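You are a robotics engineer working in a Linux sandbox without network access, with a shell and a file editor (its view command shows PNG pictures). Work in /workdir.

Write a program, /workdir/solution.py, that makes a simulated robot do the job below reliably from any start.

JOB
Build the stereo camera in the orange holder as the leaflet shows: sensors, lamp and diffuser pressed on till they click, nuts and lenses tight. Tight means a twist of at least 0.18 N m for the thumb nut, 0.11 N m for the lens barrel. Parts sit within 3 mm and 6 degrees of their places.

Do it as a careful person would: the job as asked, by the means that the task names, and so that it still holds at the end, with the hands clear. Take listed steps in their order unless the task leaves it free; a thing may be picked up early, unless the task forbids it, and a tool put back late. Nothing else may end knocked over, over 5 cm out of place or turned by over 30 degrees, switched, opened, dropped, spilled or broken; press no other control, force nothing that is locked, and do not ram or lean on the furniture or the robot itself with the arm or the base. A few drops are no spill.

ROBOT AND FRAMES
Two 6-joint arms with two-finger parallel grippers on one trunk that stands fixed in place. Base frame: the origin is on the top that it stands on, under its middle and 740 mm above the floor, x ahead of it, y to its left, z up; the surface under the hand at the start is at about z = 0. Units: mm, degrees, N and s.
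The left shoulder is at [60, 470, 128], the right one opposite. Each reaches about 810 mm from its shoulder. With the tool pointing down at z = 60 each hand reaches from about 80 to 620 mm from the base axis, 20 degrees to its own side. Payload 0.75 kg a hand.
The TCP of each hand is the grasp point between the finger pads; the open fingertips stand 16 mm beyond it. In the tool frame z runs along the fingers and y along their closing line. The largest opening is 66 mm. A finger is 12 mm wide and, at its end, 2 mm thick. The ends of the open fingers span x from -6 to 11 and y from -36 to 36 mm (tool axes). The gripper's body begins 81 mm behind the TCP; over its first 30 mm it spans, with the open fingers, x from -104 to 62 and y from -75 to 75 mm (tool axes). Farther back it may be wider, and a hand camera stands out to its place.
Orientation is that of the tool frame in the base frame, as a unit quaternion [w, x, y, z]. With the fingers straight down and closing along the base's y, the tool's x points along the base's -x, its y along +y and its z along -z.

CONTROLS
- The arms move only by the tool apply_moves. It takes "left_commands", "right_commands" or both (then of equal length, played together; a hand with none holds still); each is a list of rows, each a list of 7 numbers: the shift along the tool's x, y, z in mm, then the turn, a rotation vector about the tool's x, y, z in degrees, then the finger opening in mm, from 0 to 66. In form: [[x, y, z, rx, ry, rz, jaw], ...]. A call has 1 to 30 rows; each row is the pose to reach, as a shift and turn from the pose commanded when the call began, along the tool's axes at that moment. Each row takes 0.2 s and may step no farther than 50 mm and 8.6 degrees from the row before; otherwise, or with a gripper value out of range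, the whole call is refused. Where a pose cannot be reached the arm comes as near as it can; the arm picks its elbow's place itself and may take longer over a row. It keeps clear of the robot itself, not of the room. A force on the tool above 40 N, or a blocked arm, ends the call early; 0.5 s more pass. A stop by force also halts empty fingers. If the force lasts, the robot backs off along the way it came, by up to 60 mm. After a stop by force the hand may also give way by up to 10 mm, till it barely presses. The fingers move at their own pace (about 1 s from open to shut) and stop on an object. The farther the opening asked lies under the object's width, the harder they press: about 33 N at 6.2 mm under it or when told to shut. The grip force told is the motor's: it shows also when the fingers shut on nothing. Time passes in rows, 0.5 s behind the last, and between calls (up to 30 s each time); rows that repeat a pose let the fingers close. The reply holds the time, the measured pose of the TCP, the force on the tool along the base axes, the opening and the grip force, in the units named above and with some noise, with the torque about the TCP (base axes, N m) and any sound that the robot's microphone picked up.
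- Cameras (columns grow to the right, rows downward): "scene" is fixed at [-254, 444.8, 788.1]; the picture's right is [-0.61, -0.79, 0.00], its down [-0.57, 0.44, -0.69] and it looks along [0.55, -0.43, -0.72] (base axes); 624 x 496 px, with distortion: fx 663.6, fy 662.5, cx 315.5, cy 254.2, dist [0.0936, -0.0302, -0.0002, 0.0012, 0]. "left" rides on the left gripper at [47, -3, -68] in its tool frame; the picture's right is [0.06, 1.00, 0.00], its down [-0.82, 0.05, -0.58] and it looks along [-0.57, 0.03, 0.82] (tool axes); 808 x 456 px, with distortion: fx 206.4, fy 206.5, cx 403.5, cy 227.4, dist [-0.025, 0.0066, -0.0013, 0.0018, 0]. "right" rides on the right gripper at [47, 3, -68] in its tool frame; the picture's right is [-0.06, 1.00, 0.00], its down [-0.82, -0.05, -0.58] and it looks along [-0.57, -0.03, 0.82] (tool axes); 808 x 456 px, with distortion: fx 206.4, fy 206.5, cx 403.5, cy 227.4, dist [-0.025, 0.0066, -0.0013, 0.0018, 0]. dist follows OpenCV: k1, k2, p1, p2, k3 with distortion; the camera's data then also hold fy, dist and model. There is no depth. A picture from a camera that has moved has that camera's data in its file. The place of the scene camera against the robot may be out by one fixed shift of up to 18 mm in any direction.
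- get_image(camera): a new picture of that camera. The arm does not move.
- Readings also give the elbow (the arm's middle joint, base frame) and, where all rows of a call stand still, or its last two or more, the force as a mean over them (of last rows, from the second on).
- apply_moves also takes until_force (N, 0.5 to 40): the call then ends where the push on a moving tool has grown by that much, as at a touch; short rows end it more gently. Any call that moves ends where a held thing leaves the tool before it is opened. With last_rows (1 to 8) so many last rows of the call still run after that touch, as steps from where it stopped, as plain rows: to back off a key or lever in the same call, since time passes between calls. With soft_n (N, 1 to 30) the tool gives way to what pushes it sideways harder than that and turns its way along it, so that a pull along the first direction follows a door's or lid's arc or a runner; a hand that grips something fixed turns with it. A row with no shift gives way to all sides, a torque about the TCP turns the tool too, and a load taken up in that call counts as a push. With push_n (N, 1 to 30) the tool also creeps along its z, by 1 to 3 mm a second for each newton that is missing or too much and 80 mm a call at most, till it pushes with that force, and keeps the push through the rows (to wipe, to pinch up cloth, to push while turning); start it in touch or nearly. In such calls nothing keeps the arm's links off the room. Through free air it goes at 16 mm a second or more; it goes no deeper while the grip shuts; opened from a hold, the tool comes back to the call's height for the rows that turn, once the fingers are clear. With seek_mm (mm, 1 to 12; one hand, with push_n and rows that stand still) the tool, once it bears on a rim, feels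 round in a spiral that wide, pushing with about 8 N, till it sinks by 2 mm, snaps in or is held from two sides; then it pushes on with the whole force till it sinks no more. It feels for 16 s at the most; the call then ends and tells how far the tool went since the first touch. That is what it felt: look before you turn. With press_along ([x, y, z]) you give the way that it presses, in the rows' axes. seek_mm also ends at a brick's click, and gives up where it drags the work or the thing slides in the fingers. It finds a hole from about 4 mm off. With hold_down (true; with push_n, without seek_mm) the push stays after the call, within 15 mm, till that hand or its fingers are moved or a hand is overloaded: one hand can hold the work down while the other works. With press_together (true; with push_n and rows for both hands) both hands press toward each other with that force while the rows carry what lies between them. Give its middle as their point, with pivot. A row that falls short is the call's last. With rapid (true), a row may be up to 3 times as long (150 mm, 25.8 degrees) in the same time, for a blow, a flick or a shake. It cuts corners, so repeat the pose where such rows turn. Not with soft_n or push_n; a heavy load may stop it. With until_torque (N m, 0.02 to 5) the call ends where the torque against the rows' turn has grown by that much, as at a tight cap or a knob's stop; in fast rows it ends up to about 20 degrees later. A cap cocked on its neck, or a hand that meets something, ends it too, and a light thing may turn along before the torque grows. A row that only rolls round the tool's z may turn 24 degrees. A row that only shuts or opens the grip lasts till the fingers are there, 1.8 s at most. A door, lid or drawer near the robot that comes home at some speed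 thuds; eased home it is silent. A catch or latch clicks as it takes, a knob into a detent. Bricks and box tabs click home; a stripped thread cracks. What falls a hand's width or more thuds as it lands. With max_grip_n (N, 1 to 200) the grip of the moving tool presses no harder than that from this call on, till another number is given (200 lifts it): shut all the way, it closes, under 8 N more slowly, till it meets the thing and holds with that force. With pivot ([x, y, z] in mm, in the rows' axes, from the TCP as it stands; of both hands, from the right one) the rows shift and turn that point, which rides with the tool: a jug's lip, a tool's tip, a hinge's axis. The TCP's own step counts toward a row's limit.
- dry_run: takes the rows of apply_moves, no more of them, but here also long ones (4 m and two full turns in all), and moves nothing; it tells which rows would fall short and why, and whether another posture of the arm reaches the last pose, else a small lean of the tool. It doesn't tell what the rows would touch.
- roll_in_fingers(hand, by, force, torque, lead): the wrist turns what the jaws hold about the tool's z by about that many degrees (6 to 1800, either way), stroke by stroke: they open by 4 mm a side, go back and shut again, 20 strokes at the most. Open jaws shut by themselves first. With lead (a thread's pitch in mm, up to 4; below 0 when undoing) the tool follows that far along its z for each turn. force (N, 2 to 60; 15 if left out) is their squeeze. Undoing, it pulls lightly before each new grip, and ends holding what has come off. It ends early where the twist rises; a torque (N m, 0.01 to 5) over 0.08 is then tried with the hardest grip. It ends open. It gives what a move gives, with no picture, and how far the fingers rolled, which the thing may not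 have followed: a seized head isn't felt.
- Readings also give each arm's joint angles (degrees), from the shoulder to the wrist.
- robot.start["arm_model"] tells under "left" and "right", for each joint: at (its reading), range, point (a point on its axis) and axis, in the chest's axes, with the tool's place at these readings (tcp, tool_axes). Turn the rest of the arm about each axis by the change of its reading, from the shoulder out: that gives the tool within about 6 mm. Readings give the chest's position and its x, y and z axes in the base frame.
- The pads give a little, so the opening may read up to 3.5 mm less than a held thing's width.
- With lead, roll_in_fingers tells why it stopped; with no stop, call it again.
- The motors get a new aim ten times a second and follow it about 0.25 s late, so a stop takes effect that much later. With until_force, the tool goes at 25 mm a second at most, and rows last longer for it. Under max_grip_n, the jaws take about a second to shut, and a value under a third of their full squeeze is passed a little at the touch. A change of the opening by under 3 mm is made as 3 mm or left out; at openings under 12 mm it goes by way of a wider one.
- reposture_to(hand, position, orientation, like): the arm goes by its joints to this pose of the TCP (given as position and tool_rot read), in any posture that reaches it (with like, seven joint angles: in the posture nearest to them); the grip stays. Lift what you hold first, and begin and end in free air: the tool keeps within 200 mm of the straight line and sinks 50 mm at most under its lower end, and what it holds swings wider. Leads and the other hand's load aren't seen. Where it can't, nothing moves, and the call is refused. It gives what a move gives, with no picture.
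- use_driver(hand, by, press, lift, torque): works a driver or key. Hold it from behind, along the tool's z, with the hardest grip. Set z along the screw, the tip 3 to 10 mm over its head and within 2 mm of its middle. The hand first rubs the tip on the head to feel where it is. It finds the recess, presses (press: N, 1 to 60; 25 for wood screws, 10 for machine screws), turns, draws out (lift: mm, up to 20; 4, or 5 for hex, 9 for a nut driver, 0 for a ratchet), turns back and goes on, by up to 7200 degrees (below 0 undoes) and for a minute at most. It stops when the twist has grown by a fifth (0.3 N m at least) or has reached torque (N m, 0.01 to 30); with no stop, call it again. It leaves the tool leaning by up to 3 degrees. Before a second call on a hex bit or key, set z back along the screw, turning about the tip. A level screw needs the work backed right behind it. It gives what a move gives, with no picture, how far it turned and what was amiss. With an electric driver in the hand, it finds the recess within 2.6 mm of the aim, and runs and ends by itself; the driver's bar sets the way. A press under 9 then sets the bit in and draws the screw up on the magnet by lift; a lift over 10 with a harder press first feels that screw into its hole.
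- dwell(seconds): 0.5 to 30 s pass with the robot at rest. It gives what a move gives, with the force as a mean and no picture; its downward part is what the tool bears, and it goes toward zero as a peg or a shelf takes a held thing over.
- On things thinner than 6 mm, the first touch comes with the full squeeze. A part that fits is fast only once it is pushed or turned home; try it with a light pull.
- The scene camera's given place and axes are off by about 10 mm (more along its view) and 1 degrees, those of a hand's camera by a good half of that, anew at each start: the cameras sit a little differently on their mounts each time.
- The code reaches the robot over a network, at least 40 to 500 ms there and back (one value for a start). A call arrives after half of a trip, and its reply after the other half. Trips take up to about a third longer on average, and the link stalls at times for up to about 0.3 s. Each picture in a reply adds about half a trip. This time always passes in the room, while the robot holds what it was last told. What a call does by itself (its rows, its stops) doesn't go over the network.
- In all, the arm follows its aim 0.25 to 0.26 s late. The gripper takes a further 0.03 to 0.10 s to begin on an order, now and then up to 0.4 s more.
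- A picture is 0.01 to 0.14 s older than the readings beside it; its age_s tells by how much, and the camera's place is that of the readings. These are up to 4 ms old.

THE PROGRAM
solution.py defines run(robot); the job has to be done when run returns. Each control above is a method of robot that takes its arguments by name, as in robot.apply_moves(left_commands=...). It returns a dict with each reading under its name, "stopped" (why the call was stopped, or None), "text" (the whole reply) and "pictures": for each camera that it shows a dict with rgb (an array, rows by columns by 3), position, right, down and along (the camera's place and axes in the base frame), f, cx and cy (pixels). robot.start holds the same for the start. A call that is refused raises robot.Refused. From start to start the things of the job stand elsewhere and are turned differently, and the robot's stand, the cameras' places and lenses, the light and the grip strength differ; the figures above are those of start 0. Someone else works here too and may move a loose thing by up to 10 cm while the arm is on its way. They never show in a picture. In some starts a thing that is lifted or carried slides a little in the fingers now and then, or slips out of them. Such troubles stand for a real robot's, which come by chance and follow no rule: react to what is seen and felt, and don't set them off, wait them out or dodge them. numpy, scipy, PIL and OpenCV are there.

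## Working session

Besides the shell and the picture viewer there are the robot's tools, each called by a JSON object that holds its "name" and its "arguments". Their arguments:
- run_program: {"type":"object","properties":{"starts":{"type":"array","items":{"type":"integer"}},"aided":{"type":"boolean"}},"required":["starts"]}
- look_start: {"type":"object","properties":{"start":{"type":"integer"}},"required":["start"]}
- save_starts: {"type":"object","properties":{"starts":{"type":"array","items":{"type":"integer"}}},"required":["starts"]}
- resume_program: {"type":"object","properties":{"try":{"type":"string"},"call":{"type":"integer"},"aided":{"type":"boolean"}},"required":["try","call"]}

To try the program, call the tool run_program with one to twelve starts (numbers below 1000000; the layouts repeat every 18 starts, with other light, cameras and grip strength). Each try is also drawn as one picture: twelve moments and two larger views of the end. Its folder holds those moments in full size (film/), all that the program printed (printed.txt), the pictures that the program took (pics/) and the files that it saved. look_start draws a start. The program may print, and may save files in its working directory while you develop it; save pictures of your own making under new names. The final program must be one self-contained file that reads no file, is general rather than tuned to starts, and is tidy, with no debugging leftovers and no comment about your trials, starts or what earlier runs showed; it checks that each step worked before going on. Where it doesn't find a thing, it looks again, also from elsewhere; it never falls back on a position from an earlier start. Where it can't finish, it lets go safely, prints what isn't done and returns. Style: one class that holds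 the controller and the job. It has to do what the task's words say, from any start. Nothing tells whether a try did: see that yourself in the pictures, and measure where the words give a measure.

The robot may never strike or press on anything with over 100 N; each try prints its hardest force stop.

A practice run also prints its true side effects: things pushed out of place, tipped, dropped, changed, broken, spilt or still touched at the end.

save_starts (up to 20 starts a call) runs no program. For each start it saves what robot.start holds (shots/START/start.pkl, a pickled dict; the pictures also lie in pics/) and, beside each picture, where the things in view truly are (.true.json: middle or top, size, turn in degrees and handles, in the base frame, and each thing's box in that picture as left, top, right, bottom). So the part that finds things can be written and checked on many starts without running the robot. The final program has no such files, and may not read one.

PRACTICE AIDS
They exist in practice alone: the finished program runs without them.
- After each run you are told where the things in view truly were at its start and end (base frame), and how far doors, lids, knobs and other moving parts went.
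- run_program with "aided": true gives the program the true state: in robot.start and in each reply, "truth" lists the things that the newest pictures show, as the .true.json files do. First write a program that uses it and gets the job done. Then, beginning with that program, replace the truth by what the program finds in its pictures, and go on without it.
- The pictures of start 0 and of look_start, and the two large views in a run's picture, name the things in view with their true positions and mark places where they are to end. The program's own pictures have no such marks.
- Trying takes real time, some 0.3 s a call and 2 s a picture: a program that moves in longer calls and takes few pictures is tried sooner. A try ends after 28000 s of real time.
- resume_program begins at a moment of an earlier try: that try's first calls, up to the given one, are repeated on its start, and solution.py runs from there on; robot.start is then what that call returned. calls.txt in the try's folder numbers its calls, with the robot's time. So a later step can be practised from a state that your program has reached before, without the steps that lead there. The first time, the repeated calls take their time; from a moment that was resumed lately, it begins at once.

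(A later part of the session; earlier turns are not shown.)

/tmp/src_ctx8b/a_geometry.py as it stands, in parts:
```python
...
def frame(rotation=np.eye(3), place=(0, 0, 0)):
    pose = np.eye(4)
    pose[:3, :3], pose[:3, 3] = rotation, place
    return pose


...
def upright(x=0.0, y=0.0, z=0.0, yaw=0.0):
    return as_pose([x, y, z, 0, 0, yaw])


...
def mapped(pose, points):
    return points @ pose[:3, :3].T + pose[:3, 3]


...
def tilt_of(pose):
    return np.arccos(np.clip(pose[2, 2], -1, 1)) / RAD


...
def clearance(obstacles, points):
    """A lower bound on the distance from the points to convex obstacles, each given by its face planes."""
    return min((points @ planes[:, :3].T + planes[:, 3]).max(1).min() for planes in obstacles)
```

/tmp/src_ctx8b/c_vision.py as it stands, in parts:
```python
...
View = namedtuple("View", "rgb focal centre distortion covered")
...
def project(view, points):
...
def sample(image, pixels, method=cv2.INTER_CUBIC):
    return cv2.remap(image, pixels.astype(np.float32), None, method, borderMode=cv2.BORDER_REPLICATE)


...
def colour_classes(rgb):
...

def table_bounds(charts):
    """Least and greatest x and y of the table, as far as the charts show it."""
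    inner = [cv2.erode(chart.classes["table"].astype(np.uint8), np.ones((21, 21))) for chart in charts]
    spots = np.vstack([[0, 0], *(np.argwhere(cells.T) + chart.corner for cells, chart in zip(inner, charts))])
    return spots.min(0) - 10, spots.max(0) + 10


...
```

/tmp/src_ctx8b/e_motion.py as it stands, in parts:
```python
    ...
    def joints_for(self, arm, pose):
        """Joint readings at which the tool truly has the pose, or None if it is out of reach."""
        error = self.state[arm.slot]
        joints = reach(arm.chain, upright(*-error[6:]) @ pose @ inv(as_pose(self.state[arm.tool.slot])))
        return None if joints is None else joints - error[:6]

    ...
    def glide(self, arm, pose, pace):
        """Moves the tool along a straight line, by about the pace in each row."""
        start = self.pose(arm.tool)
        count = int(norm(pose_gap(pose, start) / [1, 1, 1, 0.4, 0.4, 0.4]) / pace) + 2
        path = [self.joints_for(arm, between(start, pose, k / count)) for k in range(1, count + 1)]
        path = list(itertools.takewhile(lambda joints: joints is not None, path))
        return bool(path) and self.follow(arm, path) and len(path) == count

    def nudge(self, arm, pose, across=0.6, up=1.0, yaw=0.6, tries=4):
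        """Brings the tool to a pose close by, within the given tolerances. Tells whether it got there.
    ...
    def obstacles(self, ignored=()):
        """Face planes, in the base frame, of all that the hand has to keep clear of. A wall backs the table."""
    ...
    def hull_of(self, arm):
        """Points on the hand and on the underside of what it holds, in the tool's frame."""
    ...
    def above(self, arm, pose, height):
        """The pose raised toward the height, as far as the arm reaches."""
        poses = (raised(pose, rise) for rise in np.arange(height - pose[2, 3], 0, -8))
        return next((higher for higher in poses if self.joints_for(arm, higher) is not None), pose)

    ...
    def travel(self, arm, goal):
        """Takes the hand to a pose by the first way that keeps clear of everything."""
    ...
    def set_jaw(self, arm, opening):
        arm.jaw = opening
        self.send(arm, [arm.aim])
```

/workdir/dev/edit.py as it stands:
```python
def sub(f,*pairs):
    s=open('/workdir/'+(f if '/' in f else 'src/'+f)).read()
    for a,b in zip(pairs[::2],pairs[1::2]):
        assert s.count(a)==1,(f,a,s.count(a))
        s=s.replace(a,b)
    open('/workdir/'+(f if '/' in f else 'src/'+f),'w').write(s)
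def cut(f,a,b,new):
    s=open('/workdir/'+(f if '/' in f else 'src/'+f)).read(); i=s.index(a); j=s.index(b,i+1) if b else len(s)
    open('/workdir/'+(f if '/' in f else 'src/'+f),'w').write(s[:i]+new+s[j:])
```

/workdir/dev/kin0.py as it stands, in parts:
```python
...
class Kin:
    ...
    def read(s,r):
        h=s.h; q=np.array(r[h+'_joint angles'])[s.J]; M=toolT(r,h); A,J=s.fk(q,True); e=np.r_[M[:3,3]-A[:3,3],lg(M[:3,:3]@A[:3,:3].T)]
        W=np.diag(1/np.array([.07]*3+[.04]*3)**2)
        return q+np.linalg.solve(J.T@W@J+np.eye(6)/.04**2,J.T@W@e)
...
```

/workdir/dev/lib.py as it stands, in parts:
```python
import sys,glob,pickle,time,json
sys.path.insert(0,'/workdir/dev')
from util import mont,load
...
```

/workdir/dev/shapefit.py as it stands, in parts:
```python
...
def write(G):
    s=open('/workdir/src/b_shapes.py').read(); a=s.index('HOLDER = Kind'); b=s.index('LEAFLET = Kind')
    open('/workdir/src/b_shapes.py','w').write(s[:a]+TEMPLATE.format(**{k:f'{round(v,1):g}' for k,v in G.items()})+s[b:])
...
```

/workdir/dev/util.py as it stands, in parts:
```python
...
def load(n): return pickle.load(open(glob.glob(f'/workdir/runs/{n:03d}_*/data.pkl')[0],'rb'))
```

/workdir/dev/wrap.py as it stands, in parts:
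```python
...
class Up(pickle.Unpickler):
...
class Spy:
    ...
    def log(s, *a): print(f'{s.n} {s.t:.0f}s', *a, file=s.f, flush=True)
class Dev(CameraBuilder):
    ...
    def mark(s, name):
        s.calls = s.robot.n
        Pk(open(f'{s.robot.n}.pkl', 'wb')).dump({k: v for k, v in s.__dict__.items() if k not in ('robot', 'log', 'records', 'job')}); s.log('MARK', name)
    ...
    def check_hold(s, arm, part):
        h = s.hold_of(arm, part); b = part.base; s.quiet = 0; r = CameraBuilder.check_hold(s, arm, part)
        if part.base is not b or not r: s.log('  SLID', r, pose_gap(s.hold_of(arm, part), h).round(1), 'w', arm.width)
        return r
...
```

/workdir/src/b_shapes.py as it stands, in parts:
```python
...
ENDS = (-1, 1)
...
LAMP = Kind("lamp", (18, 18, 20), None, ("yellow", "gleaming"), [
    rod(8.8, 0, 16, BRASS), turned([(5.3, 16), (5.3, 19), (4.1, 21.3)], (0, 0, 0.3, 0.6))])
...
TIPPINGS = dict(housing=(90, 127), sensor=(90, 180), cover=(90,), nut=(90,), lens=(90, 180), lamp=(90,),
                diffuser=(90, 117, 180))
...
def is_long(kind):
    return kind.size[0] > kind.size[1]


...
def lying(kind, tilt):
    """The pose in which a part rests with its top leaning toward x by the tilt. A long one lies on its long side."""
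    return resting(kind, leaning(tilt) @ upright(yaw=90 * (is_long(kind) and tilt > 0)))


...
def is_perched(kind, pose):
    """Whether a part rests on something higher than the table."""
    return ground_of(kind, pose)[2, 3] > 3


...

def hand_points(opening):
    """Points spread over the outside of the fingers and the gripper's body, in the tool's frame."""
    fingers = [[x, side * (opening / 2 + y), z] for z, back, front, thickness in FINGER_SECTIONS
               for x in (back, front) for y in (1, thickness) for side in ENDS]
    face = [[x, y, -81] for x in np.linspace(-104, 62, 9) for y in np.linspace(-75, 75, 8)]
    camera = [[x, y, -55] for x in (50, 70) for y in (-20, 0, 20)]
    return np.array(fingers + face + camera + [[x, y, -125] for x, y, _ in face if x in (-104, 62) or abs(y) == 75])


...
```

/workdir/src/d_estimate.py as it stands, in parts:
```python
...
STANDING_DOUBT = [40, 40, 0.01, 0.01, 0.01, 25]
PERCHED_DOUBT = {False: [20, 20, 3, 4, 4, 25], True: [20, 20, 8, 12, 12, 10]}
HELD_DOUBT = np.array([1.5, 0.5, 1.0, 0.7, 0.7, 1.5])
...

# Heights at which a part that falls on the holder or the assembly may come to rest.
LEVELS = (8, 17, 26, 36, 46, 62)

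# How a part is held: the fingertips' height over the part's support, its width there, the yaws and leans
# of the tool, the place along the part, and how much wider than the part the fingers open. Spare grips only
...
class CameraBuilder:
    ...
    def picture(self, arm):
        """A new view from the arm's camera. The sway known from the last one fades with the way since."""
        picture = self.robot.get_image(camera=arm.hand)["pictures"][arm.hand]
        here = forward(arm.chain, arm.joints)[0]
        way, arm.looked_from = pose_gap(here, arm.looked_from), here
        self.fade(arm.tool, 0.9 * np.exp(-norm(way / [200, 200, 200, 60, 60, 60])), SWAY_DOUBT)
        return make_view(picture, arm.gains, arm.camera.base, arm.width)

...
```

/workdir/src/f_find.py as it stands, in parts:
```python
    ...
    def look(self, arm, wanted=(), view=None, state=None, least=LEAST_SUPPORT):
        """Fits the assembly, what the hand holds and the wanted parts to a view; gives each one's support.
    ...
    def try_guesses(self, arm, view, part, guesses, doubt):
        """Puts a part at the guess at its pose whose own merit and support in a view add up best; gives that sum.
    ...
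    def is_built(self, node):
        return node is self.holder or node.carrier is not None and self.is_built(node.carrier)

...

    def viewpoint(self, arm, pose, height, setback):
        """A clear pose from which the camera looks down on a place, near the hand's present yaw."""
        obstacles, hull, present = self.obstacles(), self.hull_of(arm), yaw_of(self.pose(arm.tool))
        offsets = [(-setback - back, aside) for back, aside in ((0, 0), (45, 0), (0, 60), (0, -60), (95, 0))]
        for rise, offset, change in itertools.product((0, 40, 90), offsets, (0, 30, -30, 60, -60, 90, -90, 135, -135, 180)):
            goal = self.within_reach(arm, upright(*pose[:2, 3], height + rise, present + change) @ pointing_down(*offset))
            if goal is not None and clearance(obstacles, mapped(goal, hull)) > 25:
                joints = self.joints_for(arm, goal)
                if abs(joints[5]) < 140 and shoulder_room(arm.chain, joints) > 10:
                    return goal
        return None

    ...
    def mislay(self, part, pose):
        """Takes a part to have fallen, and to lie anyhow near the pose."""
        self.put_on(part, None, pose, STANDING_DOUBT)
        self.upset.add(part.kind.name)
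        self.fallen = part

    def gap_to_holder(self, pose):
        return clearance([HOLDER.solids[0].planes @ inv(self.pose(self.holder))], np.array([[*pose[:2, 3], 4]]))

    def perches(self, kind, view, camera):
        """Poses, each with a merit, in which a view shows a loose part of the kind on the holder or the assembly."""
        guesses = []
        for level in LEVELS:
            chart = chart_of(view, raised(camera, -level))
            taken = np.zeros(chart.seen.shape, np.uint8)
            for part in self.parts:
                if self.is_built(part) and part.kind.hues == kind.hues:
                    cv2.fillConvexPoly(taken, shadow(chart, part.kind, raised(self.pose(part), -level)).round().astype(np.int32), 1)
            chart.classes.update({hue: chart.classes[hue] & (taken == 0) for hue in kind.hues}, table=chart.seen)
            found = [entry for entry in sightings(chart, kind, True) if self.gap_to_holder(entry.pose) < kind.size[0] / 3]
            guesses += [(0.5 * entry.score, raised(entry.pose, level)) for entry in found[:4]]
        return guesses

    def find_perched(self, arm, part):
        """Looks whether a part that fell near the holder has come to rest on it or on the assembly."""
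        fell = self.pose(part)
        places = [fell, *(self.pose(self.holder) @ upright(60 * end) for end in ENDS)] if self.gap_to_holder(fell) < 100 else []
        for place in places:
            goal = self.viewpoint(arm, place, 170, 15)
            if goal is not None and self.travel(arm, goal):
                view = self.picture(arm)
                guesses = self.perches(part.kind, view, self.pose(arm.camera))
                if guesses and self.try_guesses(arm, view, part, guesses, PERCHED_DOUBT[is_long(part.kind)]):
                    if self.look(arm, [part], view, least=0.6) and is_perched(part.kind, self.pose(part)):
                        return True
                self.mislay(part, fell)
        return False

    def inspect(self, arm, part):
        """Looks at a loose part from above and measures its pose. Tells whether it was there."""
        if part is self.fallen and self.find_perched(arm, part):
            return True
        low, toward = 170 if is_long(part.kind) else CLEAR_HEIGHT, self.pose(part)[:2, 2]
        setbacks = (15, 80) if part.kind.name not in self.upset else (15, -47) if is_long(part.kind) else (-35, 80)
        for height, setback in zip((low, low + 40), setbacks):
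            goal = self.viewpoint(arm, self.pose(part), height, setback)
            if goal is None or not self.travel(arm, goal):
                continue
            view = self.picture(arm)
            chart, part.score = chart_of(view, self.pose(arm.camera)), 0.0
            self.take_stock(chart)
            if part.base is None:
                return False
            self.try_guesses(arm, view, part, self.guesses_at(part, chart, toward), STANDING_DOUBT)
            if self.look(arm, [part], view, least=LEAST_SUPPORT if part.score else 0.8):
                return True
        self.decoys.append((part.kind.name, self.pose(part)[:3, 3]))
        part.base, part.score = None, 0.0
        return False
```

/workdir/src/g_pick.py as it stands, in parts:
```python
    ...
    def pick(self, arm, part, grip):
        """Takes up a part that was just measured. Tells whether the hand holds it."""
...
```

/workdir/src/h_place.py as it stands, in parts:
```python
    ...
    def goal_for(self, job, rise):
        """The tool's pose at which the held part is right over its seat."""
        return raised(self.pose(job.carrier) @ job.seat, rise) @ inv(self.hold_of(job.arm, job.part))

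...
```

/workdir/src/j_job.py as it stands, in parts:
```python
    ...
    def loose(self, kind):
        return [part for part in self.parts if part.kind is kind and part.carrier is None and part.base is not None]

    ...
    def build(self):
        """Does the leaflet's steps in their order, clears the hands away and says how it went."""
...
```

```bash
cd /workdir; for d in runs/054_*; do echo == $d; grep -E "DROP|TRUE|PERCH|TASK|s pick|ABORT|CRASH|PUT|put_down" $d/log.txt | awk '/DROP/{f=1} f' | sed -E 's/F\[.*//; s/\[[^]]*\] grip/grip/; s/  +/ /g; s/^([0-9]+) [0-9]+s/\1/' | cut -c1-90 | head -38 | tr '\n' ';' ; echo; done
```

```text
== runs/054_start112
44 DROP housing at 22 9 -13 z98;44 TRUE [20. 11. 41.] t0;48 PERCH True [22. 7. 38.] t 0 sup 0.87;48 TRUE [20. 10. 41.] t0;56 pick l housing grip54/9 -> True ;64 put_down l -> None ;73 pick l housing grip54/1 -> True ;93 TASK 0 True;102 pick l board grip24/1 -> True ;109 DROP board at -17 0 -12 z105;109 TRUE [-14. 8. 46.] t17;113 PERCH True [-20. 4. 42.] t 11 sup 0.68;113 TRUE [-14. 8. 46.] t17;115 pick l board grip24/9 -> False ;119 PERCH True [-12. 5. 49.] t 12 sup 0.63;119 TRUE [-14. 8. 46.] t17;121 pick l board grip24/9 -> False ;123 PERCH True [-20. 4. 42.] t 10 sup 0.63;123 TRUE [-14. 8. 46.] t17;125 pick l board grip24/9 -> False ;127 PERCH True [-20. 4. 41.] t 13 sup 0.65;127 TRUE [-14. 8. 46.] t17;129 pick l board grip24/9 -> False ;131 PERCH True [-20. 4. 41.] t 13 sup 0.61;131 TRUE [-14. 8. 46.] t17;133 pick l board grip24/9 -> False ;139 PERCH False [-20. 4. 41.] t 13 sup 0.5;139 TRUE [-14. 8. 46.] t17;189 PERCH True [-12. 4. 46.] t 15 sup 0.8;189 TRUE [-14. 8. 46.] t17;196 pick l board grip24/9 -> True ;203 put_down l -> None ;203 TASK 1 False;
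== runs/054_start113
88 DROP board at -9 6 14 z89;88 TRUE [-4. 1. 32.] t0;92 PERCH True [-2. -1. 31.] t 1 sup 0.95;92 TRUE [-4. 1. 32.] t0;98 pick l board grip24/9 -> True ;106 put_down l -> None ;114 pick l board grip24/1 -> True ;129 TASK 1 True;137 pick l sensor grip21.5/1 -> True ;144 DROP sensor at -3 -5 8 z97;144 TRUE [-3. -5. 46.] t0 [185. 140. 7.] t0;148 PERCH True [ 2. -6. 57.] t 94 sup 0.95;148 TRUE [-3. -5. 46.] t0 [185. 140. 7.] t0;155 pick l sensor grip21.5/1 -> False ;158 PERCH True [ -1. -10. 35.] t 1 sup 1.0;158 TRUE [-3. -4. 46.] t0 [185. 140. 7.] t0;167 pick r sensor grip21.5/9 -> True ;174 put_down r -> None ;184 pick l sensor grip21.5/1 -> True ;201 TASK 2 True;210 pick l sensor grip21.5/1 -> True ;217 DROP sensor at 55 11 29 z95;217 TRUE [33. 2. 33.] t0 [ 59. 102. 11.] t90;225 PERCH False [59. 16. 6.] t 0 sup 1.0;225 TRUE [33. 2. 33.] t0 [ 59. 102. 11.] t90;237 pick l sensor grip21.5/1 -> True ;244 put_down l -> None ;254 pick r sensor grip21.5/1 -> True ;268 TASK 3 True;276 pick r cover grip54/9 -> False ;278 PERCH False [-269. -122. 14.] t 0 sup 0.94;278 TRUE [-272. -118. 15.] t0;287 pick r cover grip54/9 -> True ;294 put_down r -> None ;306 pick l cover grip54/1 -> True ;313 DROP cover at -7 20 -6 z95;313 TRUE [-7. 97. 15.] t180;317 PERCH True [40. 82. 59.] t 92 sup 0.77;
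== runs/054_start114
88 DROP sensor at 23 5 -20 z105;88 TRUE [52. 37. 19.] t90 [ 380. -192. 7.] t0;92 PERCH True [49. 40. 17.] t 89 sup 0.97;92 TRUE [52. 37. 19.] t90 [ 380. -192. 7.] t0;104 pick l sensor grip21.5/1 -> False ;106 PERCH True [47. 43. 27.] t 89 sup 0.93;106 TRUE [52. 37. 19.] t90 [ 380. -192. 7.] t0;108 pick l sensor grip21.5/1 -> False ;110 PERCH True [49. 41. 19.] t 89 sup 0.93;110 TRUE [52. 37. 19.] t90 [ 380. -192. 7.] t0;123 pick l sensor grip21.5/1 -> False ;125 PERCH True [47. 43. 27.] t 88 sup 0.93;125 TRUE [52. 38. 19.] t90 [ 380. -192. 7.] t0;139 pick l sensor grip21.5/1 -> False ;141 PERCH True [47. 43. 27.] t 89 sup 0.9;141 TRUE [52. 38. 19.] t90 [ 380. -192. 7.] t0;153 pick l sensor grip21.5/1 -> False ;155 PERCH True [49. 41. 19.] t 89 sup 0.9;155 TRUE [52. 38. 19.] t90 [ 380. -192. 7.] t0;169 pick l sensor grip21.5/1 -> False ;171 PERCH True [47. 43. 27.] t 88 sup 0.9;171 TRUE [52. 38. 19.] t90 [ 380. -192. 7.] t0;185 pick l sensor grip21.5/1 -> False ;185 TASK 2 False;
== runs/054_start115
141 DROP cover at -11 -1 -19 z95;141 TRUE [-27. -36. 38.] t37;149 PERCH False [-6. -0. 14.] t 0 sup 0.41;149 TRUE [-27. -36. 38.] t37;200 PERCH True [-14. -22. 62.] t 88 sup 0.75;200 TRUE [-26. -36. 38.] t37;209 pick l cover grip23/1 -> False ;215 PERCH True [-17. -27. 62.] t 103 sup 0.73;215 TRUE [-26. -36. 38.] t37;222 pick l cover grip23/1 -> False ;228 PERCH True [-22. -24. 72.] t 100 sup 0.72;228 TRUE [-26. -36. 38.] t37;238 pick l cover grip23/1 -> False ;244 PERCH True [-21. -24. 72.] t 100 sup 0.73;244 TRUE [-26. -36. 38.] t37;251 pick l cover grip23/1 -> False ;257 PERCH True [-22. -24. 73.] t 100 sup 0.7;257 TRUE [-26. -36. 38.] t37;263 pick l cover grip23/1 -> False ;269 PERCH True [-22. -24. 72.] t 100 sup 0.72;269 TRUE [-26. -36. 38.] t37;278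 pick l cover grip23/1 -> False ;278 TASK 4 False;
== runs/054_start116
197 DROP nut at 65 -22 29 z104;197 TRUE [-209. -53. 6.] t0 [ 64. -26. 51.] t0;201 PERCH True [ 61. -21. 53.] t 4 sup 0.89;201 TRUE [-209. -53. 6.] t0 [ 64. -26. 51.] t0;208 pick l nut grip24.5/9 -> True ;215 put_down l -> None ;224 pick l nut grip24.5/1 -> True ;282 TASK 5 True;294 pick r nut grip24.5/1 -> True ;301 DROP nut at -45 -16 -24 z93;301 TRUE [-43. -21. 54.] t13 [84. -6. 51.] t0;305 PERCH True [-45. -17. 52.] t 6 sup 0.99;305 TRUE [-43. -21. 54.] t13 [84. -6. 51.] t0;313 pick r nut grip24.5/9 -> True ;320 put_down r -> None ;329 pick r nut grip24.5/1 -> True ;389 TASK 6 True;399 pick r lens grip27/9 -> True ;406 put_down r -> None ;418 pick l lens grip27/1 -> True ;425 DROP lens at 79 -5 -4 z96;425 TRUE [-51. -81. 14.] t0 [85. -5. 71.] t0;429 PERCH True [90. 3. 76.] t 87 sup 0.64;429 TRUE [-51. -81. 14.] t0 [85. -5. 71.] t0;431 pick l lens grip27/1 -> False ;434 PERCH True [-84. -8. 40.] t 90 sup 0.69;434 TRUE [-51. -81. 14.] t0 [85. -5. 71.] t0;440 PERCH False [-84. -8. 40.] t 90 sup 0.46;440 TRUE [-51. -81. 14.] t0 [85. -5. 71.] t0;454 pick r lens grip27/9 -> True ;461 put_down r -> None ;470 pick l lens grip27/1 -> True ;511 TASK 7 True;603 PERCH False [-0. -0. 14.] t 0 sup 0.25;603 TRUE [37. -5. 59.] t0 [84. -5. 71.] t0;607 ABORT;
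== runs/054_start117
344 DROP lens at 42 15 4 z113;344 TRUE [-220. 175. 14.] t0 [ 19. 233. 14.] t90;352 PERCH False [44. 18. 14.] t 0 sup 0.34;352 TRUE [-220. 175. 14.] t0 [ 19. 233. 14.] t90;363 pick l lens grip27/1 -> True ;372 put_down l -> None ;376 pick l lens grip27/1 -> False ;392 pick r lens grip27/1 -> True ;399 put_down r -> None ;410 pick r lens grip27/1 -> True ;417 put_down r -> None ;427 pick l lens grip27/1 -> True ;470 TASK 7 True;483 pick r lens grip27/9 -> True ;490 put_down r -> None ;500 pick l lens grip27/1 -> True ;507 DROP lens at -25 3 -0 z112;507 TRUE [-45. 138. 14.] t90 [34. -2. 59.] t0;513 PERCH True [35. 0. 59.] t 1 sup 0.77;513 TRUE [-45. 138. 14.] t90 [34. -2. 59.] t0;521 pick l lens grip27/9 -> True ;524 put_down l -> None ;535 PERCH False [-97. 76. 14.] t 0 sup 0.94;535 TRUE [-2479. 409. -726.] t90 [-40. 162. 18.] t115;554 PERCH False [ 12. 181. 14.] t 90 sup 0.1;554 TRUE [-2479. 409. -726.] t90 [-40. 162. 18.] t115;568 PERCH False [ 13. 180. 14.] t 90 sup 0.39;568 TRUE [-2479. 409. -726.] t90 [-40. 162. 18.] t115;572 ABORT;
```

```bash
cd /workdir; cat > /tmp/e3.py <<'E'
import sys; sys.path.insert(0,'/workdir/dev')
from edit import *
sub('b_shapes.py','''def hand_points(''','''def rim_points(kind, margin):
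    """Points round the upper and lower rim of a part that is grown by the margin, as seen from its middle."""
    grid = np.array(list(itertools.product(np.linspace(-1, 1, 7 if is_long(kind) else 3), (-1, 0, 1), ENDS)))
    grid = grid[np.abs(grid[:, :2]).max(1) == 1]
    if kind.period is None:
        grid[:, :2] /= norm(grid[:, :2], axis=1, keepdims=True)
    return grid * (np.array(kind.size) / 2 + margin)


def hand_points(''')
sub('c_vision.py','''def table_bounds(''','''def silhouette(view, camera, kind, others):
    """An image that is 1 where a view has the colour of a kind, unless another part is known there, and else -1.

    It is 0 behind the fingers.
    """
    classes = colour_classes(view.rgb)
    image = np.where(np.any([classes[hue] for hue in kind.hues], 0), 1, -1).astype(np.float32)
    for other, pose in others:
        rim = mapped(inv(camera) @ pose @ upright(z=other.size[2] / 2), rim_points(other, 2))
        cv2.fillConvexPoly(image, cv2.convexHull(project(view, rim).round().astype(np.int32)), -1)
    return cv2.GaussianBlur(image * (view.covered == 0), (0, 0), 1)


def fit_silhouettes(shots, kind, rest, around):
    """The pose in which a part, lying about as in the rest, best fills its silhouettes and no more; and how well.

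    The best of many trials around the given frame breed the next ones, ever closer.
    """
    random, tilting = np.random.default_rng(0), 40 if is_long(kind) else 10
    points = np.vstack([rim_points(kind, -1), rim_points(kind, 3)]) @ rest[:3, :3].T
    trials = random.uniform([-150, -90, 0, -tilting, -tilting, -180], [150, 90, 80, tilting, tilting, 180], (15000, 6))
    for spread in (8, 6, 4, 3, 2, 1.5, 1, 0.7, 0):
        turns = Rotation.from_euler("xyz", trials[:, 3:], degrees=True).as_matrix()
        spots, scores = points @ turns.transpose(0, 2, 1) + trials[:, None, :3], 0
        for view, camera, image in shots:
            inner, outer = np.hsplit(sample(image, project(view, mapped(inv(camera) @ around, spots)), cv2.INTER_LINEAR), 2)
            scores += (inner - outer).mean(1) / len(shots)
        best = np.argsort(-scores)[:100]
        pose = around @ frame(turns[best[0]] @ rest[:3, :3], trials[best[0], :3]) @ upright(z=-kind.size[2] / 2)
        trials = np.repeat(trials[best], 20, 0) + spread * random.uniform(-1, 1, (2000, 6))
    return scores.max(), pose


def table_bounds(''')
cut('f_find.py','    def perches(','    def inspect(','''    def find_perched(self, arm, part):
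        """Looks from several sides whether a part that fell near the holder rests on it or on the assembly."""
        kind, fell, shots = part.kind, self.pose(part), []
        alike = [(other.kind, self.pose(other)) for other in self.parts if self.is_built(other) and other.kind.hues == kind.hues]
        for setback, aside in ROUND_LOOKS if self.gap_to_holder(fell) < 100 else ():
            goal = self.viewpoint(arm, fell, 150, setback, aside)
            if goal is not None and self.travel(arm, goal):
                view, camera = self.picture(arm), self.pose(arm.camera)
                shots.append((view, camera, silhouette(view, camera, kind, alike)))
        if len(shots) < 3:
            return False
        rests = [lying(kind, tilt) for tilt in (0, *TIPPINGS.get(kind.name, ())) if tilt < 180]
        guesses = [fit_silhouettes(shots, kind, rest, self.pose(self.holder)) for rest in rests]
        if self.try_guesses(arm, view, part, guesses, PERCHED_DOUBT) > 1.1 and self.look(arm, [part], view):
            place = self.pose(part)
            if is_perched(kind, place) and all(norm((place - pose)[:3, 3]) > 11 for _, pose in alike):
                return True
        self.mislay(part, fell)
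        return False

''')
sub('f_find.py','def viewpoint(self, arm, pose, height, setback):','def viewpoint(self, arm, pose, height, setback, aside=0):',
'offsets = [(-setback - back, aside) for back, aside in','offsets = [(-setback - back, aside + more) for back, more in')
sub('d_estimate.py','PERCHED_DOUBT = {False: [20, 20, 3, 4, 4, 25], True: [20, 20, 8, 12, 12, 10]}','PERCHED_DOUBT = [2, 2, 2, 5, 5, 10]',
'''
# Heights at which a part that falls on the holder or the assembly may come to rest.
LEVELS = (8, 17, 26, 36, 46, 62)
''','''
# How far behind and beside a place the hand goes to see it from several sides.
ROUND_LOOKS = [(15, 110), (110, 0), (15, -110), (15, 0)]
''')
E
python3 /tmp/e3.py
cat > dev/exp32.py <<'E'
ATTEMPTS = 8
class Abort(Exception): pass
_sil, _fs = silhouette, fit_silhouettes
LAST = {}
def fit_silhouettes(shots, kind, rest, around):
    r = _fs(shots, kind, rest, around); LAST['shots'] = shots; LAST.setdefault('sc', []).append(round(float(r[0]), 2)); return r
class Drop(Dev):
    def lower(s, job):
        if s.left.get(s.task, 0) <= 0: return Dev.lower(s, job)
        s.left[s.task] -= 1; s.job = job; arm, part = job.arm, job.part; rng = s.rng; s.searches = 0; s.drops += 1
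        if rng.random() < 0.15:
            s.glide(arm, s.goal_for(job, job.step.entry + 3), pace=5); s.check_hold(arm, part); s.nudge(arm, s.goal_for(job, job.step.entry + 3), up=2); how = 'guide'
        else:
            for _ in range(30):
                x, y, yaw = rng.uniform(-1, 1, 3) * ([25, 20, 20] if is_long(part.kind) else [85, 22, 30])
                spot = s.pose(s.holder) @ upright(x, y); here = s.pose(arm.tool)
                goal = upright(*spot[:2, 3], rng.uniform(max(here[2, 3] - 15, 85), 115), yaw) @ frame(here[:3, :3])
                if s.joints_for(arm, goal) is not None and clearance(s.obstacles(), mapped(goal, s.hull_of(arm))) > 4: break
            s.travel(arm, goal); how = f'at {x:.0f} {y:.0f} {yaw:.0f} z{goal[2, 3]:.0f}'
        s.set_jaw(arm, min(arm.width + 10, 66)); s.glide(arm, s.above(arm, s.pose(arm.tool), 130), pace=8); s.set_jaw(arm, 0)
        s.picture(arm); s.log('DROP', part.kind.name, how, s.rel(part)); s.mark('dropped'); return False
    def rel(s, part):
        H = inv(s.pose(s.holder))
        built = [s.pose(p)[:3, 3] + [0, 0, p.kind.size[2] / 2] for p in s.parts if s.is_built(p) and p.kind is part.kind]
        T = [t for t in s.robot.truth if part.kind.name in t['name'] and (part.kind is not LAMP or 'fill' in t['name']) and all(norm(t['centre'] - b) > 5 for b in built)]
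        if not T: return 'unseen'
        t = min(T, key=lambda t: s.gap_to_holder(upright(*t['centre'])))
        return f"true {mapped(H, np.array(t['centre'])).round()} t{t['tilt']}"
    def find_perched(s, arm, part):
        LAST.clear(); fell = s.pose(part); r = Dev.find_perched(s, arm, part); p = s.pose(part)
        if not LAST: return r
        s.mark('perch'); pickle.dump(([(tuple(v), c) for v, c, _ in LAST['shots']], s.robot.truth, fell, arm.hand, [q is part for q in s.parts].index(True)), open(f'view{s.robot.n:04d}.pkl', 'wb'))
        s.log('PERCH', r, LAST['sc'], *([mapped(inv(s.pose(s.holder)) @ p, np.array([0, 0, (max(q.starts[:, 2].max() for q in part.kind.solids)) / 2])).round(), f't{tilt_of(p):.0f}', round(getattr(part, 'support', 0), 2)] if r else []), s.rel(part)); return r
    def search(s, kind):
        s.searches += not s.loose(kind)
        if s.searches > 1: raise Abort
        return Dev.search(s, kind)
    def carry_out(s, step, place):
        s.searches = 0
        while True:
            s.drops = 0; r = Dev.carry_out(s, step, place)
            if r or not s.drops: break
        s.log('TASK', s.task, r)
        if s.task >= max(s.left): raise Abort
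        return r
PLAN = [{0: 3, 1: 3}, {2: 2, 3: 2, 4: 2}, {5: 1, 6: 2, 8: 2}, {1: 3, 4: 3}, {7: 1, 9: 3, 10: 3}, {0: 2, 3: 3, 6: 2, 10: 2}]
def run(robot):
    import traceback
    c = Drop(robot); seed = int(os.getcwd().split('start')[-1]); c.rng = np.random.default_rng(seed); c.left = dict(PLAN[seed % 6])
    try: c.build(); c.log('END')
    except Abort: c.log('ABORT'); print('ABORT')
    except Exception: c.log('CRASH', traceback.format_exc()[-1500:]); print('DEV CRASH')
E
cat > dev/tp0.py <<'E'
import sys,os; sys.path.insert(0,'/workdir/dev')
from lib import *
exec(open('/workdir/dev/wrap.py').read())
for run,ns,idx in (('054_start112',None,1),('054_start115',None,4),('054_start114',None,None),('054_start116',(420,445),None),('054_start117',(345,353),None)):
    fs=sorted(glob.glob(f'/workdir/runs/{run}/view*.pkl')); shots=[]; seen=[]
    for f in fs:
        n=int(f[-8:-4])
        if ns and not ns[0]<=n<=ns[1] or run.endswith('112') and not 100<n<190: continue
        c=Dev.__new__(Dev); c.__dict__.update(Up(open(f'/workdir/runs/{run}/{n}.pkl','rb')).load()); v,truth=pickle.load(open(f,'rb')); v=View(*v)
        part=c.fallen; arm=min(c.arms,key=lambda a:norm((c.pose(a.tool)-c.pose(c.holder))[:3,3])); cam=c.pose(arm.camera)
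        if any(norm(cam[:3,3]-s)<40 for s in seen): continue
        seen.append(cam[:3,3])
        alike=[(o.kind,c.pose(o)) for o in c.parts if c.is_built(o) and o.kind.hues==part.kind.hues]
        shots.append((v,cam,silhouette(v,cam,part.kind,alike)))
    H=c.pose(c.holder); kind=part.kind; print(run,kind.name,len(shots),[ (mapped(inv(H),np.array(t['centre'])).round(),t['tilt']) for t in truth if kind.name in t['name']])
    for tilt in (0,*TIPPINGS.get(kind.name,())):
        t0=time.time(); s,p=fit_silhouettes(shots,kind,lying(kind,tilt),H)
        print('  ',tilt,round(s,2),mapped(inv(H)@p,np.array([0,0,max(q.starts[:,2].max() for q in kind.solids)/2])).round(),round(tilt_of(p)),round(time.time()-t0,1))
E
python3 dev/tp0.py
```

```text
054_start112 board 3 [(array([-14.,   8.,  46.]), 17)]
   0 1.51 [-11.   2.  41.] 15 1.4
054_start115 cover 7 [(array([-26., -36.,  38.]), 37)]
   0 0.81 [-23. -36.  20.] 20 3.6
   90 0.72 [-25. -37.  11.] 129 3.6
054_start114 sensor 2 [(array([52., 38., 19.]), 90), (array([ 380., -192.,    7.]), 0)]
   0 1.01 [47. 43. 19.] 14 0.6
   90 1.51 [50. 39. 17.] 101 0.6
   180 1.01 [47. 43. 19.] 166 0.6
054_start116 lens 3 [(array([-51., -81.,  14.]), 0), (array([85., -5., 71.]), 0)]
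   0 0.92 [-53. -77.  11.] 15 0.8
   90 0.84 [-56. -79.   8.] 67 0.8
   180 0.92 [-53. -77.  11.] 165 0.8
054_start117 lens 2 [(array([-220.,  175.,   14.]), 0), (array([ 19., 233.,  14.]), 90)]
   0 0.69 [90.  6. -7.] 13 0.6
   90 0.91 [80.  9.  5.] 98 0.6
   180 0.69 [90.  6. -7.] 167 0.6
```

```bash
cd /workdir; python3 - <<'E'
import sys; sys.path.insert(0,'/workdir/dev')
from edit import *
sub('f_find.py','''        alike = [(other.kind, self.pose(other)) for other in self.parts if self.is_built(other) and other.kind.hues == kind.hues]
''','''        alike = [(other.kind, self.pose(other)) for other in self.parts
                 if other is not part and other.base is not None and other.kind.hues == kind.hues]
''')
sub('c_vision.py','''    random, tilting = np.random.default_rng(0), 40 if is_long(kind) else 10
''','''    random, span = np.random.default_rng(0), np.array([100, 80, 30, 40, 40, 180] if is_long(kind) else [120, 45, 35, 10, 10, 180])
''','''    trials = random.uniform([-150, -90, 0, -tilting, -tilting, -180], [150, 90, 80, tilting, tilting, 180], (15000, 6))
''','''    trials = random.uniform(-span, span, (15000, 6)) + [0, 0, span[2] + 10, 0, 0, 0]
''')
E
./build.sh dev/wrap.py dev/exp32.py
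```

```text
(no output)
```

{"name": "run_program", "arguments": {"starts": [120,121,122,123,124,125], "aided": true}}

```text
start 120: the program ran to its end; ended at 128 s after 66 calls; force stops 0; side effects: none; picture: runs/055_start120/film.png
truly, at the start (base frame, mm): camera housing middle [269.0, 44.0, 24.0], turned 96.0 degrees; camera board middle [391.0, 308.0, 8.0], turned 44.0 degrees; camera cover middle [555.0, -321.0, 15.0], turned -23.0 degrees; image sensor middle [473.0, 83.0, 7.0], turned -3.0 degrees; thumb nut middle [149.0, -57.0, 6.0], turned 167.0 degrees; lens barrel middle [461.0, -73.0, 14.0], turned -44.0 degrees; image sensor middle [161.0, 125.0, 7.0], turned -111.0 degrees; thumb nut middle [234.0, -440.0, 6.0], turned 152.0 degrees; lens barrel middle [178.0, -246.0, 14.0], turned -63.0 degrees; fill lamp middle [374.0, -326.0, 11.0], turned 55.0 degrees; lamp diffuser middle [386.0, -178.0, 8.0], turned 157.0 degrees; camera leaflet middle [612.0, 43.0, 133.0], turned -92.0 degrees
truly, at the end (base frame, mm): camera housing middle [402.0, -48.0, 41.0], turned 96.0 degrees; camera board middle [391.0, 308.0, 8.0], turned 44.0 degrees; camera cover middle [555.0, -321.0, 15.0], turned -23.0 degrees; image sensor middle [473.0, 83.0, 7.0], turned -3.0 degrees; thumb nut middle [149.0, -57.0, 6.0], turned 167.0 degrees; lens barrel middle [461.0, -73.0, 14.0], turned -44.0 degrees; image sensor middle [161.0, 125.0, 7.0], turned -111.0 degrees; thumb nut middle [234.0, -440.0, 6.0], turned 152.0 degrees; lens barrel middle [178.0, -246.0, 14.0], turned -63.0 degrees; fill lamp middle [374.0, -326.0, 11.0], turned 55.0 degrees; lamp diffuser middle [386.0, -178.0, 8.0], turned 157.0 degrees; camera leaflet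 middle [612.0, 43.0, 133.0], turned -92.0 degrees
ABORT

start 121: the program ran to its end; ended at 1154 s after 549 calls; force stops 0; side effects: none; picture: runs/055_start121/film.png
truly, at the start (base frame, mm): camera housing middle [477.0, 365.0, 24.0], turned 36.0 degrees; camera board middle [153.0, 69.0, 8.0], turned 40.0 degrees; camera cover middle [344.0, -206.0, 15.0], turned 83.0 degrees; image sensor middle [106.0, 276.0, 7.0], turned -146.0 degrees; thumb nut middle [407.0, -353.0, 6.0], turned -169.0 degrees; lens barrel middle [80.0, -120.0, 14.0], turned 66.0 degrees; image sensor middle [180.0, 188.0, 7.0], turned -175.0 degrees; thumb nut middle [357.0, 7.0, 6.0], turned -80.0 degrees; lens barrel middle [423.0, -265.0, 14.0], turned 3.0 degrees; fill lamp middle [201.0, -275.0, 11.0], turned 72.0 degrees; lamp diffuser middle [202.0, -101.0, 8.0], turned 82.0 degrees; camera leaflet middle [529.0, 33.0, 133.0], turned -94.0 degrees
truly, at the end (base frame, mm): camera housing middle [291.0, 30.0, 32.0], turned -90.0 degrees; camera board middle [291.0, 30.0, 32.0], turned 90.0 degrees; camera cover middle [309.0, 36.0, 42.0], turned 90.0 degrees; image sensor middle [290.0, -6.0, 33.0], turned 179.0 degrees; thumb nut middle [407.0, -353.0, 6.0], turned -169.0 degrees; lens barrel middle [80.0, -120.0, 14.0], turned 66.0 degrees; image sensor middle [291.0, 66.0, 33.0], turned 180.0 degrees; thumb nut middle [357.0, 7.0, 6.0], turned -80.0 degrees; lens barrel middle [423.0, -265.0, 14.0], turned 3.0 degrees; fill lamp middle [201.0, -275.0, 11.0], turned 72.0 degrees; lamp diffuser middle [202.0, -101.0, 8.0], turned 82.0 degrees; camera leaflet middle [529.0, 33.0, 133.0], turned -94.0 degrees
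ABORT

start 122: the program ran to its end; ended at 1507 s after 729 calls; force stops 0; side effects: none; picture: runs/055_start122/film.png
truly, at the start (base frame, mm): camera housing middle [45.0, 179.0, 24.0], turned -89.0 degrees; camera board middle [235.0, 359.0, 8.0], turned 16.0 degrees; camera cover middle [330.0, -23.0, 15.0], turned 97.0 degrees; image sensor middle [312.0, 108.0, 7.0], turned 134.0 degrees; thumb nut middle [268.0, -199.0, 6.0], turned -21.0 degrees; lens barrel middle [231.0, -475.0, 14.0], turned -95.0 degrees; image sensor middle [230.0, 189.0, 7.0], turned -45.0 degrees; thumb nut middle [178.0, -34.0, 6.0], turned -30.0 degrees; lens barrel middle [137.0, -355.0, 14.0], turned -50.0 degrees; lamp diffuser middle [343.0, -228.0, 8.0], turned -33.0 degrees; camera leaflet middle [489.0, -20.0, 133.0], turned -90.0 degrees
truly, at the end (base frame, mm): camera housing middle [240.0, -21.0, 32.0], turned -90.0 degrees; camera cover middle [240.0, -21.0, 36.0], turned 89.0 degrees; thumb nut middle [239.0, -103.0, 51.0], turned -81.0 degrees; lens barrel middle [241.0, 15.0, 59.0], turned -15.0 degrees; thumb nut middle [241.0, 61.0, 51.0], turned -150.0 degrees; lens barrel middle [240.0, -57.0, 59.0], turned -81.0 degrees; lamp diffuser middle [343.0, -228.0, 8.0], turned -33.0 degrees; camera leaflet middle [489.0, -20.0, 133.0], turned -90.0 degrees
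ABORT

start 123: the program ran to its end; ended at 803 s after 407 calls; force stops 0; side effects: none; picture: runs/055_start123/film.png
truly, at the start (base frame, mm): camera housing middle [-4.0, 281.0, 24.0], turned 67.0 degrees; camera board middle [208.0, 363.0, 8.0], turned 64.0 degrees; camera cover middle [485.0, -253.0, 15.0], turned -56.0 degrees; image sensor middle [347.0, 115.0, 7.0], turned -93.0 degrees; thumb nut middle [137.0, 71.0, 6.0], turned -170.0 degrees; lens barrel middle [126.0, -280.0, 14.0], turned 124.0 degrees; image sensor middle [474.0, 427.0, 7.0], turned 67.0 degrees; thumb nut middle [198.0, 74.0, 6.0], turned -119.0 degrees; lens barrel middle [374.0, -246.0, 14.0], turned 154.0 degrees; fill lamp middle [166.0, -9.0, 11.0], turned -106.0 degrees; lamp diffuser middle [329.0, -378.0, 8.0], turned -101.0 degrees; camera leaflet middle [502.0, 132.0, 133.0], turned -99.0 degrees
truly, at the end (base frame, mm): camera housing middle [290.0, 80.0, 32.0], turned 90.0 degrees; camera board middle [290.0, 80.0, 32.0], turned 90.0 degrees; camera cover middle [372.0, 119.0, 15.0], turned -97.0 degrees; image sensor middle [290.0, 44.0, 33.0], turned -90.0 degrees; thumb nut middle [137.0, 71.0, 6.0], turned -170.0 degrees; lens barrel middle [126.0, -280.0, 14.0], turned 124.0 degrees; image sensor middle [290.0, 116.0, 33.0], turned 0.0 degrees; thumb nut middle [198.0, 74.0, 6.0], turned -119.0 degrees; lens barrel middle [374.0, -246.0, 14.0], turned 154.0 degrees; fill lamp middle [166.0, -9.0, 11.0], turned -106.0 degrees; lamp diffuser middle [329.0, -378.0, 8.0], turned -101.0 degrees; camera leaflet middle [503.0, 132.0, 133.0], turned -99.0 degrees
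ABORT

start 124: the program ran to its end; ended at 1042 s after 554 calls; force stops 0; side effects: none; picture: runs/055_start124/film.png
truly, at the start (base frame, mm): camera housing middle [200.0, 381.0, 24.0], turned 90.0 degrees; camera board middle [210.0, 78.0, 8.0], turned -14.0 degrees; camera cover middle [393.0, -333.0, 15.0], turned 58.0 degrees; image sensor middle [521.0, 381.0, 7.0], turned -133.0 degrees; thumb nut middle [454.0, 100.0, 6.0], turned -19.0 degrees; lens barrel middle [188.0, -44.0, 14.0], turned 133.0 degrees; image sensor middle [459.0, 367.0, 7.0], turned 5.0 degrees; thumb nut middle [248.0, -303.0, 6.0], turned 93.0 degrees; lens barrel middle [468.0, -19.0, 14.0], turned 162.0 degrees; fill lamp middle [309.0, -79.0, 11.0], turned 69.0 degrees; lamp diffuser middle [473.0, -144.0, 8.0], turned 145.0 degrees; camera leaflet middle [640.0, 34.0, 133.0], turned -91.0 degrees
truly, at the end (base frame, mm): camera housing middle [390.0, 30.0, 32.0], turned 90.0 degrees; camera cover middle [391.0, 30.0, 36.0], turned 90.0 degrees; image sensor middle [391.0, 66.0, 33.0], turned 180.0 degrees; thumb nut middle [390.0, 112.0, 51.0], turned -44.0 degrees; lens barrel middle [160.0, -40.0, 14.0], turned -120.0 degrees; image sensor middle [390.0, -6.0, 33.0], turned -90.0 degrees; thumb nut middle [390.0, -52.0, 51.0], turned 80.0 degrees; lens barrel middle [527.0, 1.0, 14.0], turned -27.0 degrees; fill lamp middle [309.0, -79.0, 11.0], turned 69.0 degrees; lamp diffuser middle [473.0, -144.0, 8.0], turned 145.0 degrees
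Not done: a lens is not in place; a lens is not in place; a lamp is not in place; a diffuser is not in place.

start 125: the program ran to its end; ended at 233 s after 113 calls; force stops 0; side effects: none; picture: runs/055_start125/film.png
truly, at the start (base frame, mm): camera housing middle [215.0, 257.0, 24.0], turned 147.0 degrees; camera board middle [374.0, 335.0, 8.0], turned 93.0 degrees; camera cover middle [596.0, -324.0, 15.0], turned -85.0 degrees; image sensor middle [253.0, 115.0, 7.0], turned -55.0 degrees; thumb nut middle [314.0, -81.0, 6.0], turned 106.0 degrees; lens barrel middle [475.0, -368.0, 14.0], turned 161.0 degrees; image sensor middle [443.0, 268.0, 7.0], turned 51.0 degrees; thumb nut middle [248.0, 2.0, 6.0], turned -44.0 degrees; lens barrel middle [446.0, -156.0, 14.0], turned 88.0 degrees; fill lamp middle [169.0, -24.0, 11.0], turned -122.0 degrees; lamp diffuser middle [100.0, -257.0, 8.0], turned -27.0 degrees; camera leaflet middle [617.0, 49.0, 133.0], turned -91.0 degrees
truly, at the end (base frame, mm): camera housing middle [398.0, 39.0, 41.0], turned 78.0 degrees; camera board middle [374.0, 335.0, 8.0], turned 93.0 degrees; camera cover middle [596.0, -324.0, 15.0], turned -85.0 degrees; image sensor middle [253.0, 115.0, 7.0], turned -55.0 degrees; thumb nut middle [314.0, -81.0, 6.0], turned 106.0 degrees; lens barrel middle [475.0, -368.0, 14.0], turned 161.0 degrees; image sensor middle [443.0, 268.0, 7.0], turned 51.0 degrees; thumb nut middle [248.0, 2.0, 6.0], turned -44.0 degrees; lens barrel middle [446.0, -156.0, 14.0], turned 88.0 degrees; fill lamp middle [169.0, -24.0, 11.0], turned -122.0 degrees; lamp diffuser middle [100.0, -257.0, 8.0], turned -27.0 degrees; camera leaflet middle [617.0, 49.0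, 133.0], turned -91.0 degrees
ABORT
```

```bash
cd /workdir; cat > dev/drops.sh <<'E'
#!/bin/bash
for d in /workdir/runs/$1*; do echo == $(basename $d); grep -E "DROP|PERCH|TASK|s pick.*False|ABORT|CRASH" $d/log.txt | awk '/DROP/{f=1} f' | sed -E 's/F\[.*//; s/\[[^]]*\] grip/grip/; s/\. / /g; s/\.\]/]/g; s/  +/ /g; s/^([0-9]+) [0-9]+s/\1/; s/ at -?[0-9]+ -?[0-9]+ -?[0-9]+ z[0-9]+//; s/ -> False//' | cut -c1-100 | head -${N:-40} | tr '\n' ';' | sed 's/;\([0-9]* DROP\)/\n\1/g'; echo; done
E
chmod +x dev/drops.sh; dev/drops.sh 055
```

```text
== 055_start120
44 DROP housing true [-26 -10 41] t0;54 PERCH False [0.89, 0.7, 0.9] true [-26 -8 41] t0;66 ABORT;
== 055_start121
91 DROP sensor true [ -7 121 7] t180;102 PERCH False [0.24, 0.3] true [ -7 121 7] t180
137 DROP sensor true [-7 89 11] t90;147 PERCH False [0.24, 0.29] true [-7 89 11] t90;188 TASK 2 True
240 DROP sensor true [32 95 11] t90;251 PERCH False [0.17, 0.2] true [32 95 11] t90;257 pick l sensor grip21.5/1 ;266 PERCH False [0.19, 0.22] true [32 95 11] t90
338 DROP sensor true [ 2 11 46] t0;349 PERCH True [1.17, 1.12] [ 1 5 42] t15 0.83 true [ 3 11 46] t0;386 TASK 3 True
419 DROP cover guide true [ 2 3 37] t0;429 PERCH True [0.77, 0.69] [ 1 -0 36] t1 0.96 true [ 1 4 37] t0
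457 DROP cover true [ 8 -15 42] t28;467 PERCH True [0.85, 0.77] [ 5 -16 48] t133 0.64 true [ 9 -15 42] t28;475 pick l cover grip23/1 ;487 PERCH False [0.75, 0.64] true [ 8 -15 42] t28;545 PERCH False [0.74, 0.65] true [ 8 -15 42] t28;549 ABORT;
== 055_start122
188 DROP nut true [ 6 23 51] t0;199 PERCH True [1.15, 1.1] [ 5 20 47] t17 0.91 true [ 7 23 51] t0;284 TASK 5 True
301 DROP nut true [-79 13 56] t29;311 PERCH True [1.18, 1.1] [-81 14 59] t22 0.86 true [-79 13 56] t29;317 pick r nut grip24.5/9 ;325 PERCH True [1.12, 1.04] [-70 15 49] t25 0.9 true [-69 18 51] t0
355 DROP nut true [ 2 -10 54] t17;365 PERCH True [1.01, 1.07] [ 1 -15 56] t25 0.72 true [ 3 -11 54] t17;371 pick r nut grip24.5/9 ;379 PERCH True [1.2, 1.12] [ -3 -22 50] t24 1.0 true [ -1 -19 51] t0;461 TASK 6 True;513 TASK 7 True
549 DROP lens guide true [-33 1 62] t0;559 PERCH False [0.48, 0.69] true [-33 1 62] t0;614 PERCH True [0.62, 0.84] [-36 -1 62] t3 0.94 true [-32 1 62] t0
643 DROP lens true [-571 -14 14] t90;653 PERCH False [0.52, 0.77] true [-575 -12 14] t90;729 TASK 8 True;729 ABORT;
== 055_start123
95 DROP board true [-18 -2 48] t17;105 PERCH True [1.26] [-20 -5 47] t17 0.96 true [-19 -1 48] t17
133 DROP board true [14 7 32] t0;143 PERCH True [1.23] [13 3 31] t2 0.91 true [14 7 32] t0
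172 DROP board true [-11 22 31] t11;182 PERCH True [1.24] [-12 18 31] t10 0.89 true [-11 23 31] t11;220 TASK 1 True;243 TASK 2 True;268 TASK 3 True
301 DROP cover true [ 34 -32 38] t34;311 PERCH True [0.91, 0.83] [ 33 -34 32] t146 1.0 true [ 33 -32 38] t34;317 pick l cover grip23/1 ;325 PERCH True [0.8, 0.62] [ 33 -34 38] t36 0.85 true [ 34 -29 39] t36;338 pick l cover grip54/9 ;348 PERCH True [1.08, 0.78] [ 39 -82 20] t1 0.64 true [ 40 -77 15] t179;350 pick l cover grip16/9 ;358 PERCH True [0.88, 0.65] [ 39 -82 20] t2 0.66 true [ 40 -77 15] t179;365 pick l cover grip16/9 ;373 PERCH True [0.99, 0.7] [ 39 -82 20] t1 0.64 true [ 40 -76 15] t179;379 pick l cover grip16/9 ;387 PERCH False [0.88, 0.63] true [ 40 -76 15] t179;403 PERCH False [0.87, 0.6] true [ 41 -77 15] t179;407 ABORT;
== 055_start124
359 DROP lens true [44 24 59] t0;369 PERCH False [0.68, 0.71] true [44 24 59] t0;432 PERCH False [0.46, 0.63] true [ -32 -137 14] t90;444 PERCH True [0.7, 0.89] [ 69 -15 26] t93 0.7 true [ -32 -136 14] t90;452 PERCH False [0.6, 0.65] true [ -32 -136 14] t90;464 PERCH True [0.69, 0.88] [ 72 -16 29] t89 0.81 true [ -32 -136 14] t90;472 PERCH False [0.54, 0.64] true [ -32 -136 14] t90;484 PERCH False [0.67, 0.88] true [ -32 -136 14] t90;496 PERCH False [0.74, 0.88] true [ -32 -136 14] t90;508 PERCH True [0.68, 0.89] [ 75 -16 20] t86 0.91 true [ -32 -136 14] t90;516 PERCH False [0.61, 0.72] true [ -32 -136 14] t90;526 PERCH False [0.56, 0.7] true [ -32 -136 14] t90;536 PERCH False [0.63, 0.75] true [ -32 -136 14] t90;546 PERCH False [0.61, 0.75] true [ -32 -136 14] t90;550 TASK 7 False;
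== 055_start125
44 DROP housing true [ 8 -9 41] t0;54 PERCH False [0.84, 0.64, 0.9] true [ 8 -8 41] t0;109 PERCH False [0.77, 0.7, 0.76] true [ 8 -8 41] t0;113 ABORT;
```

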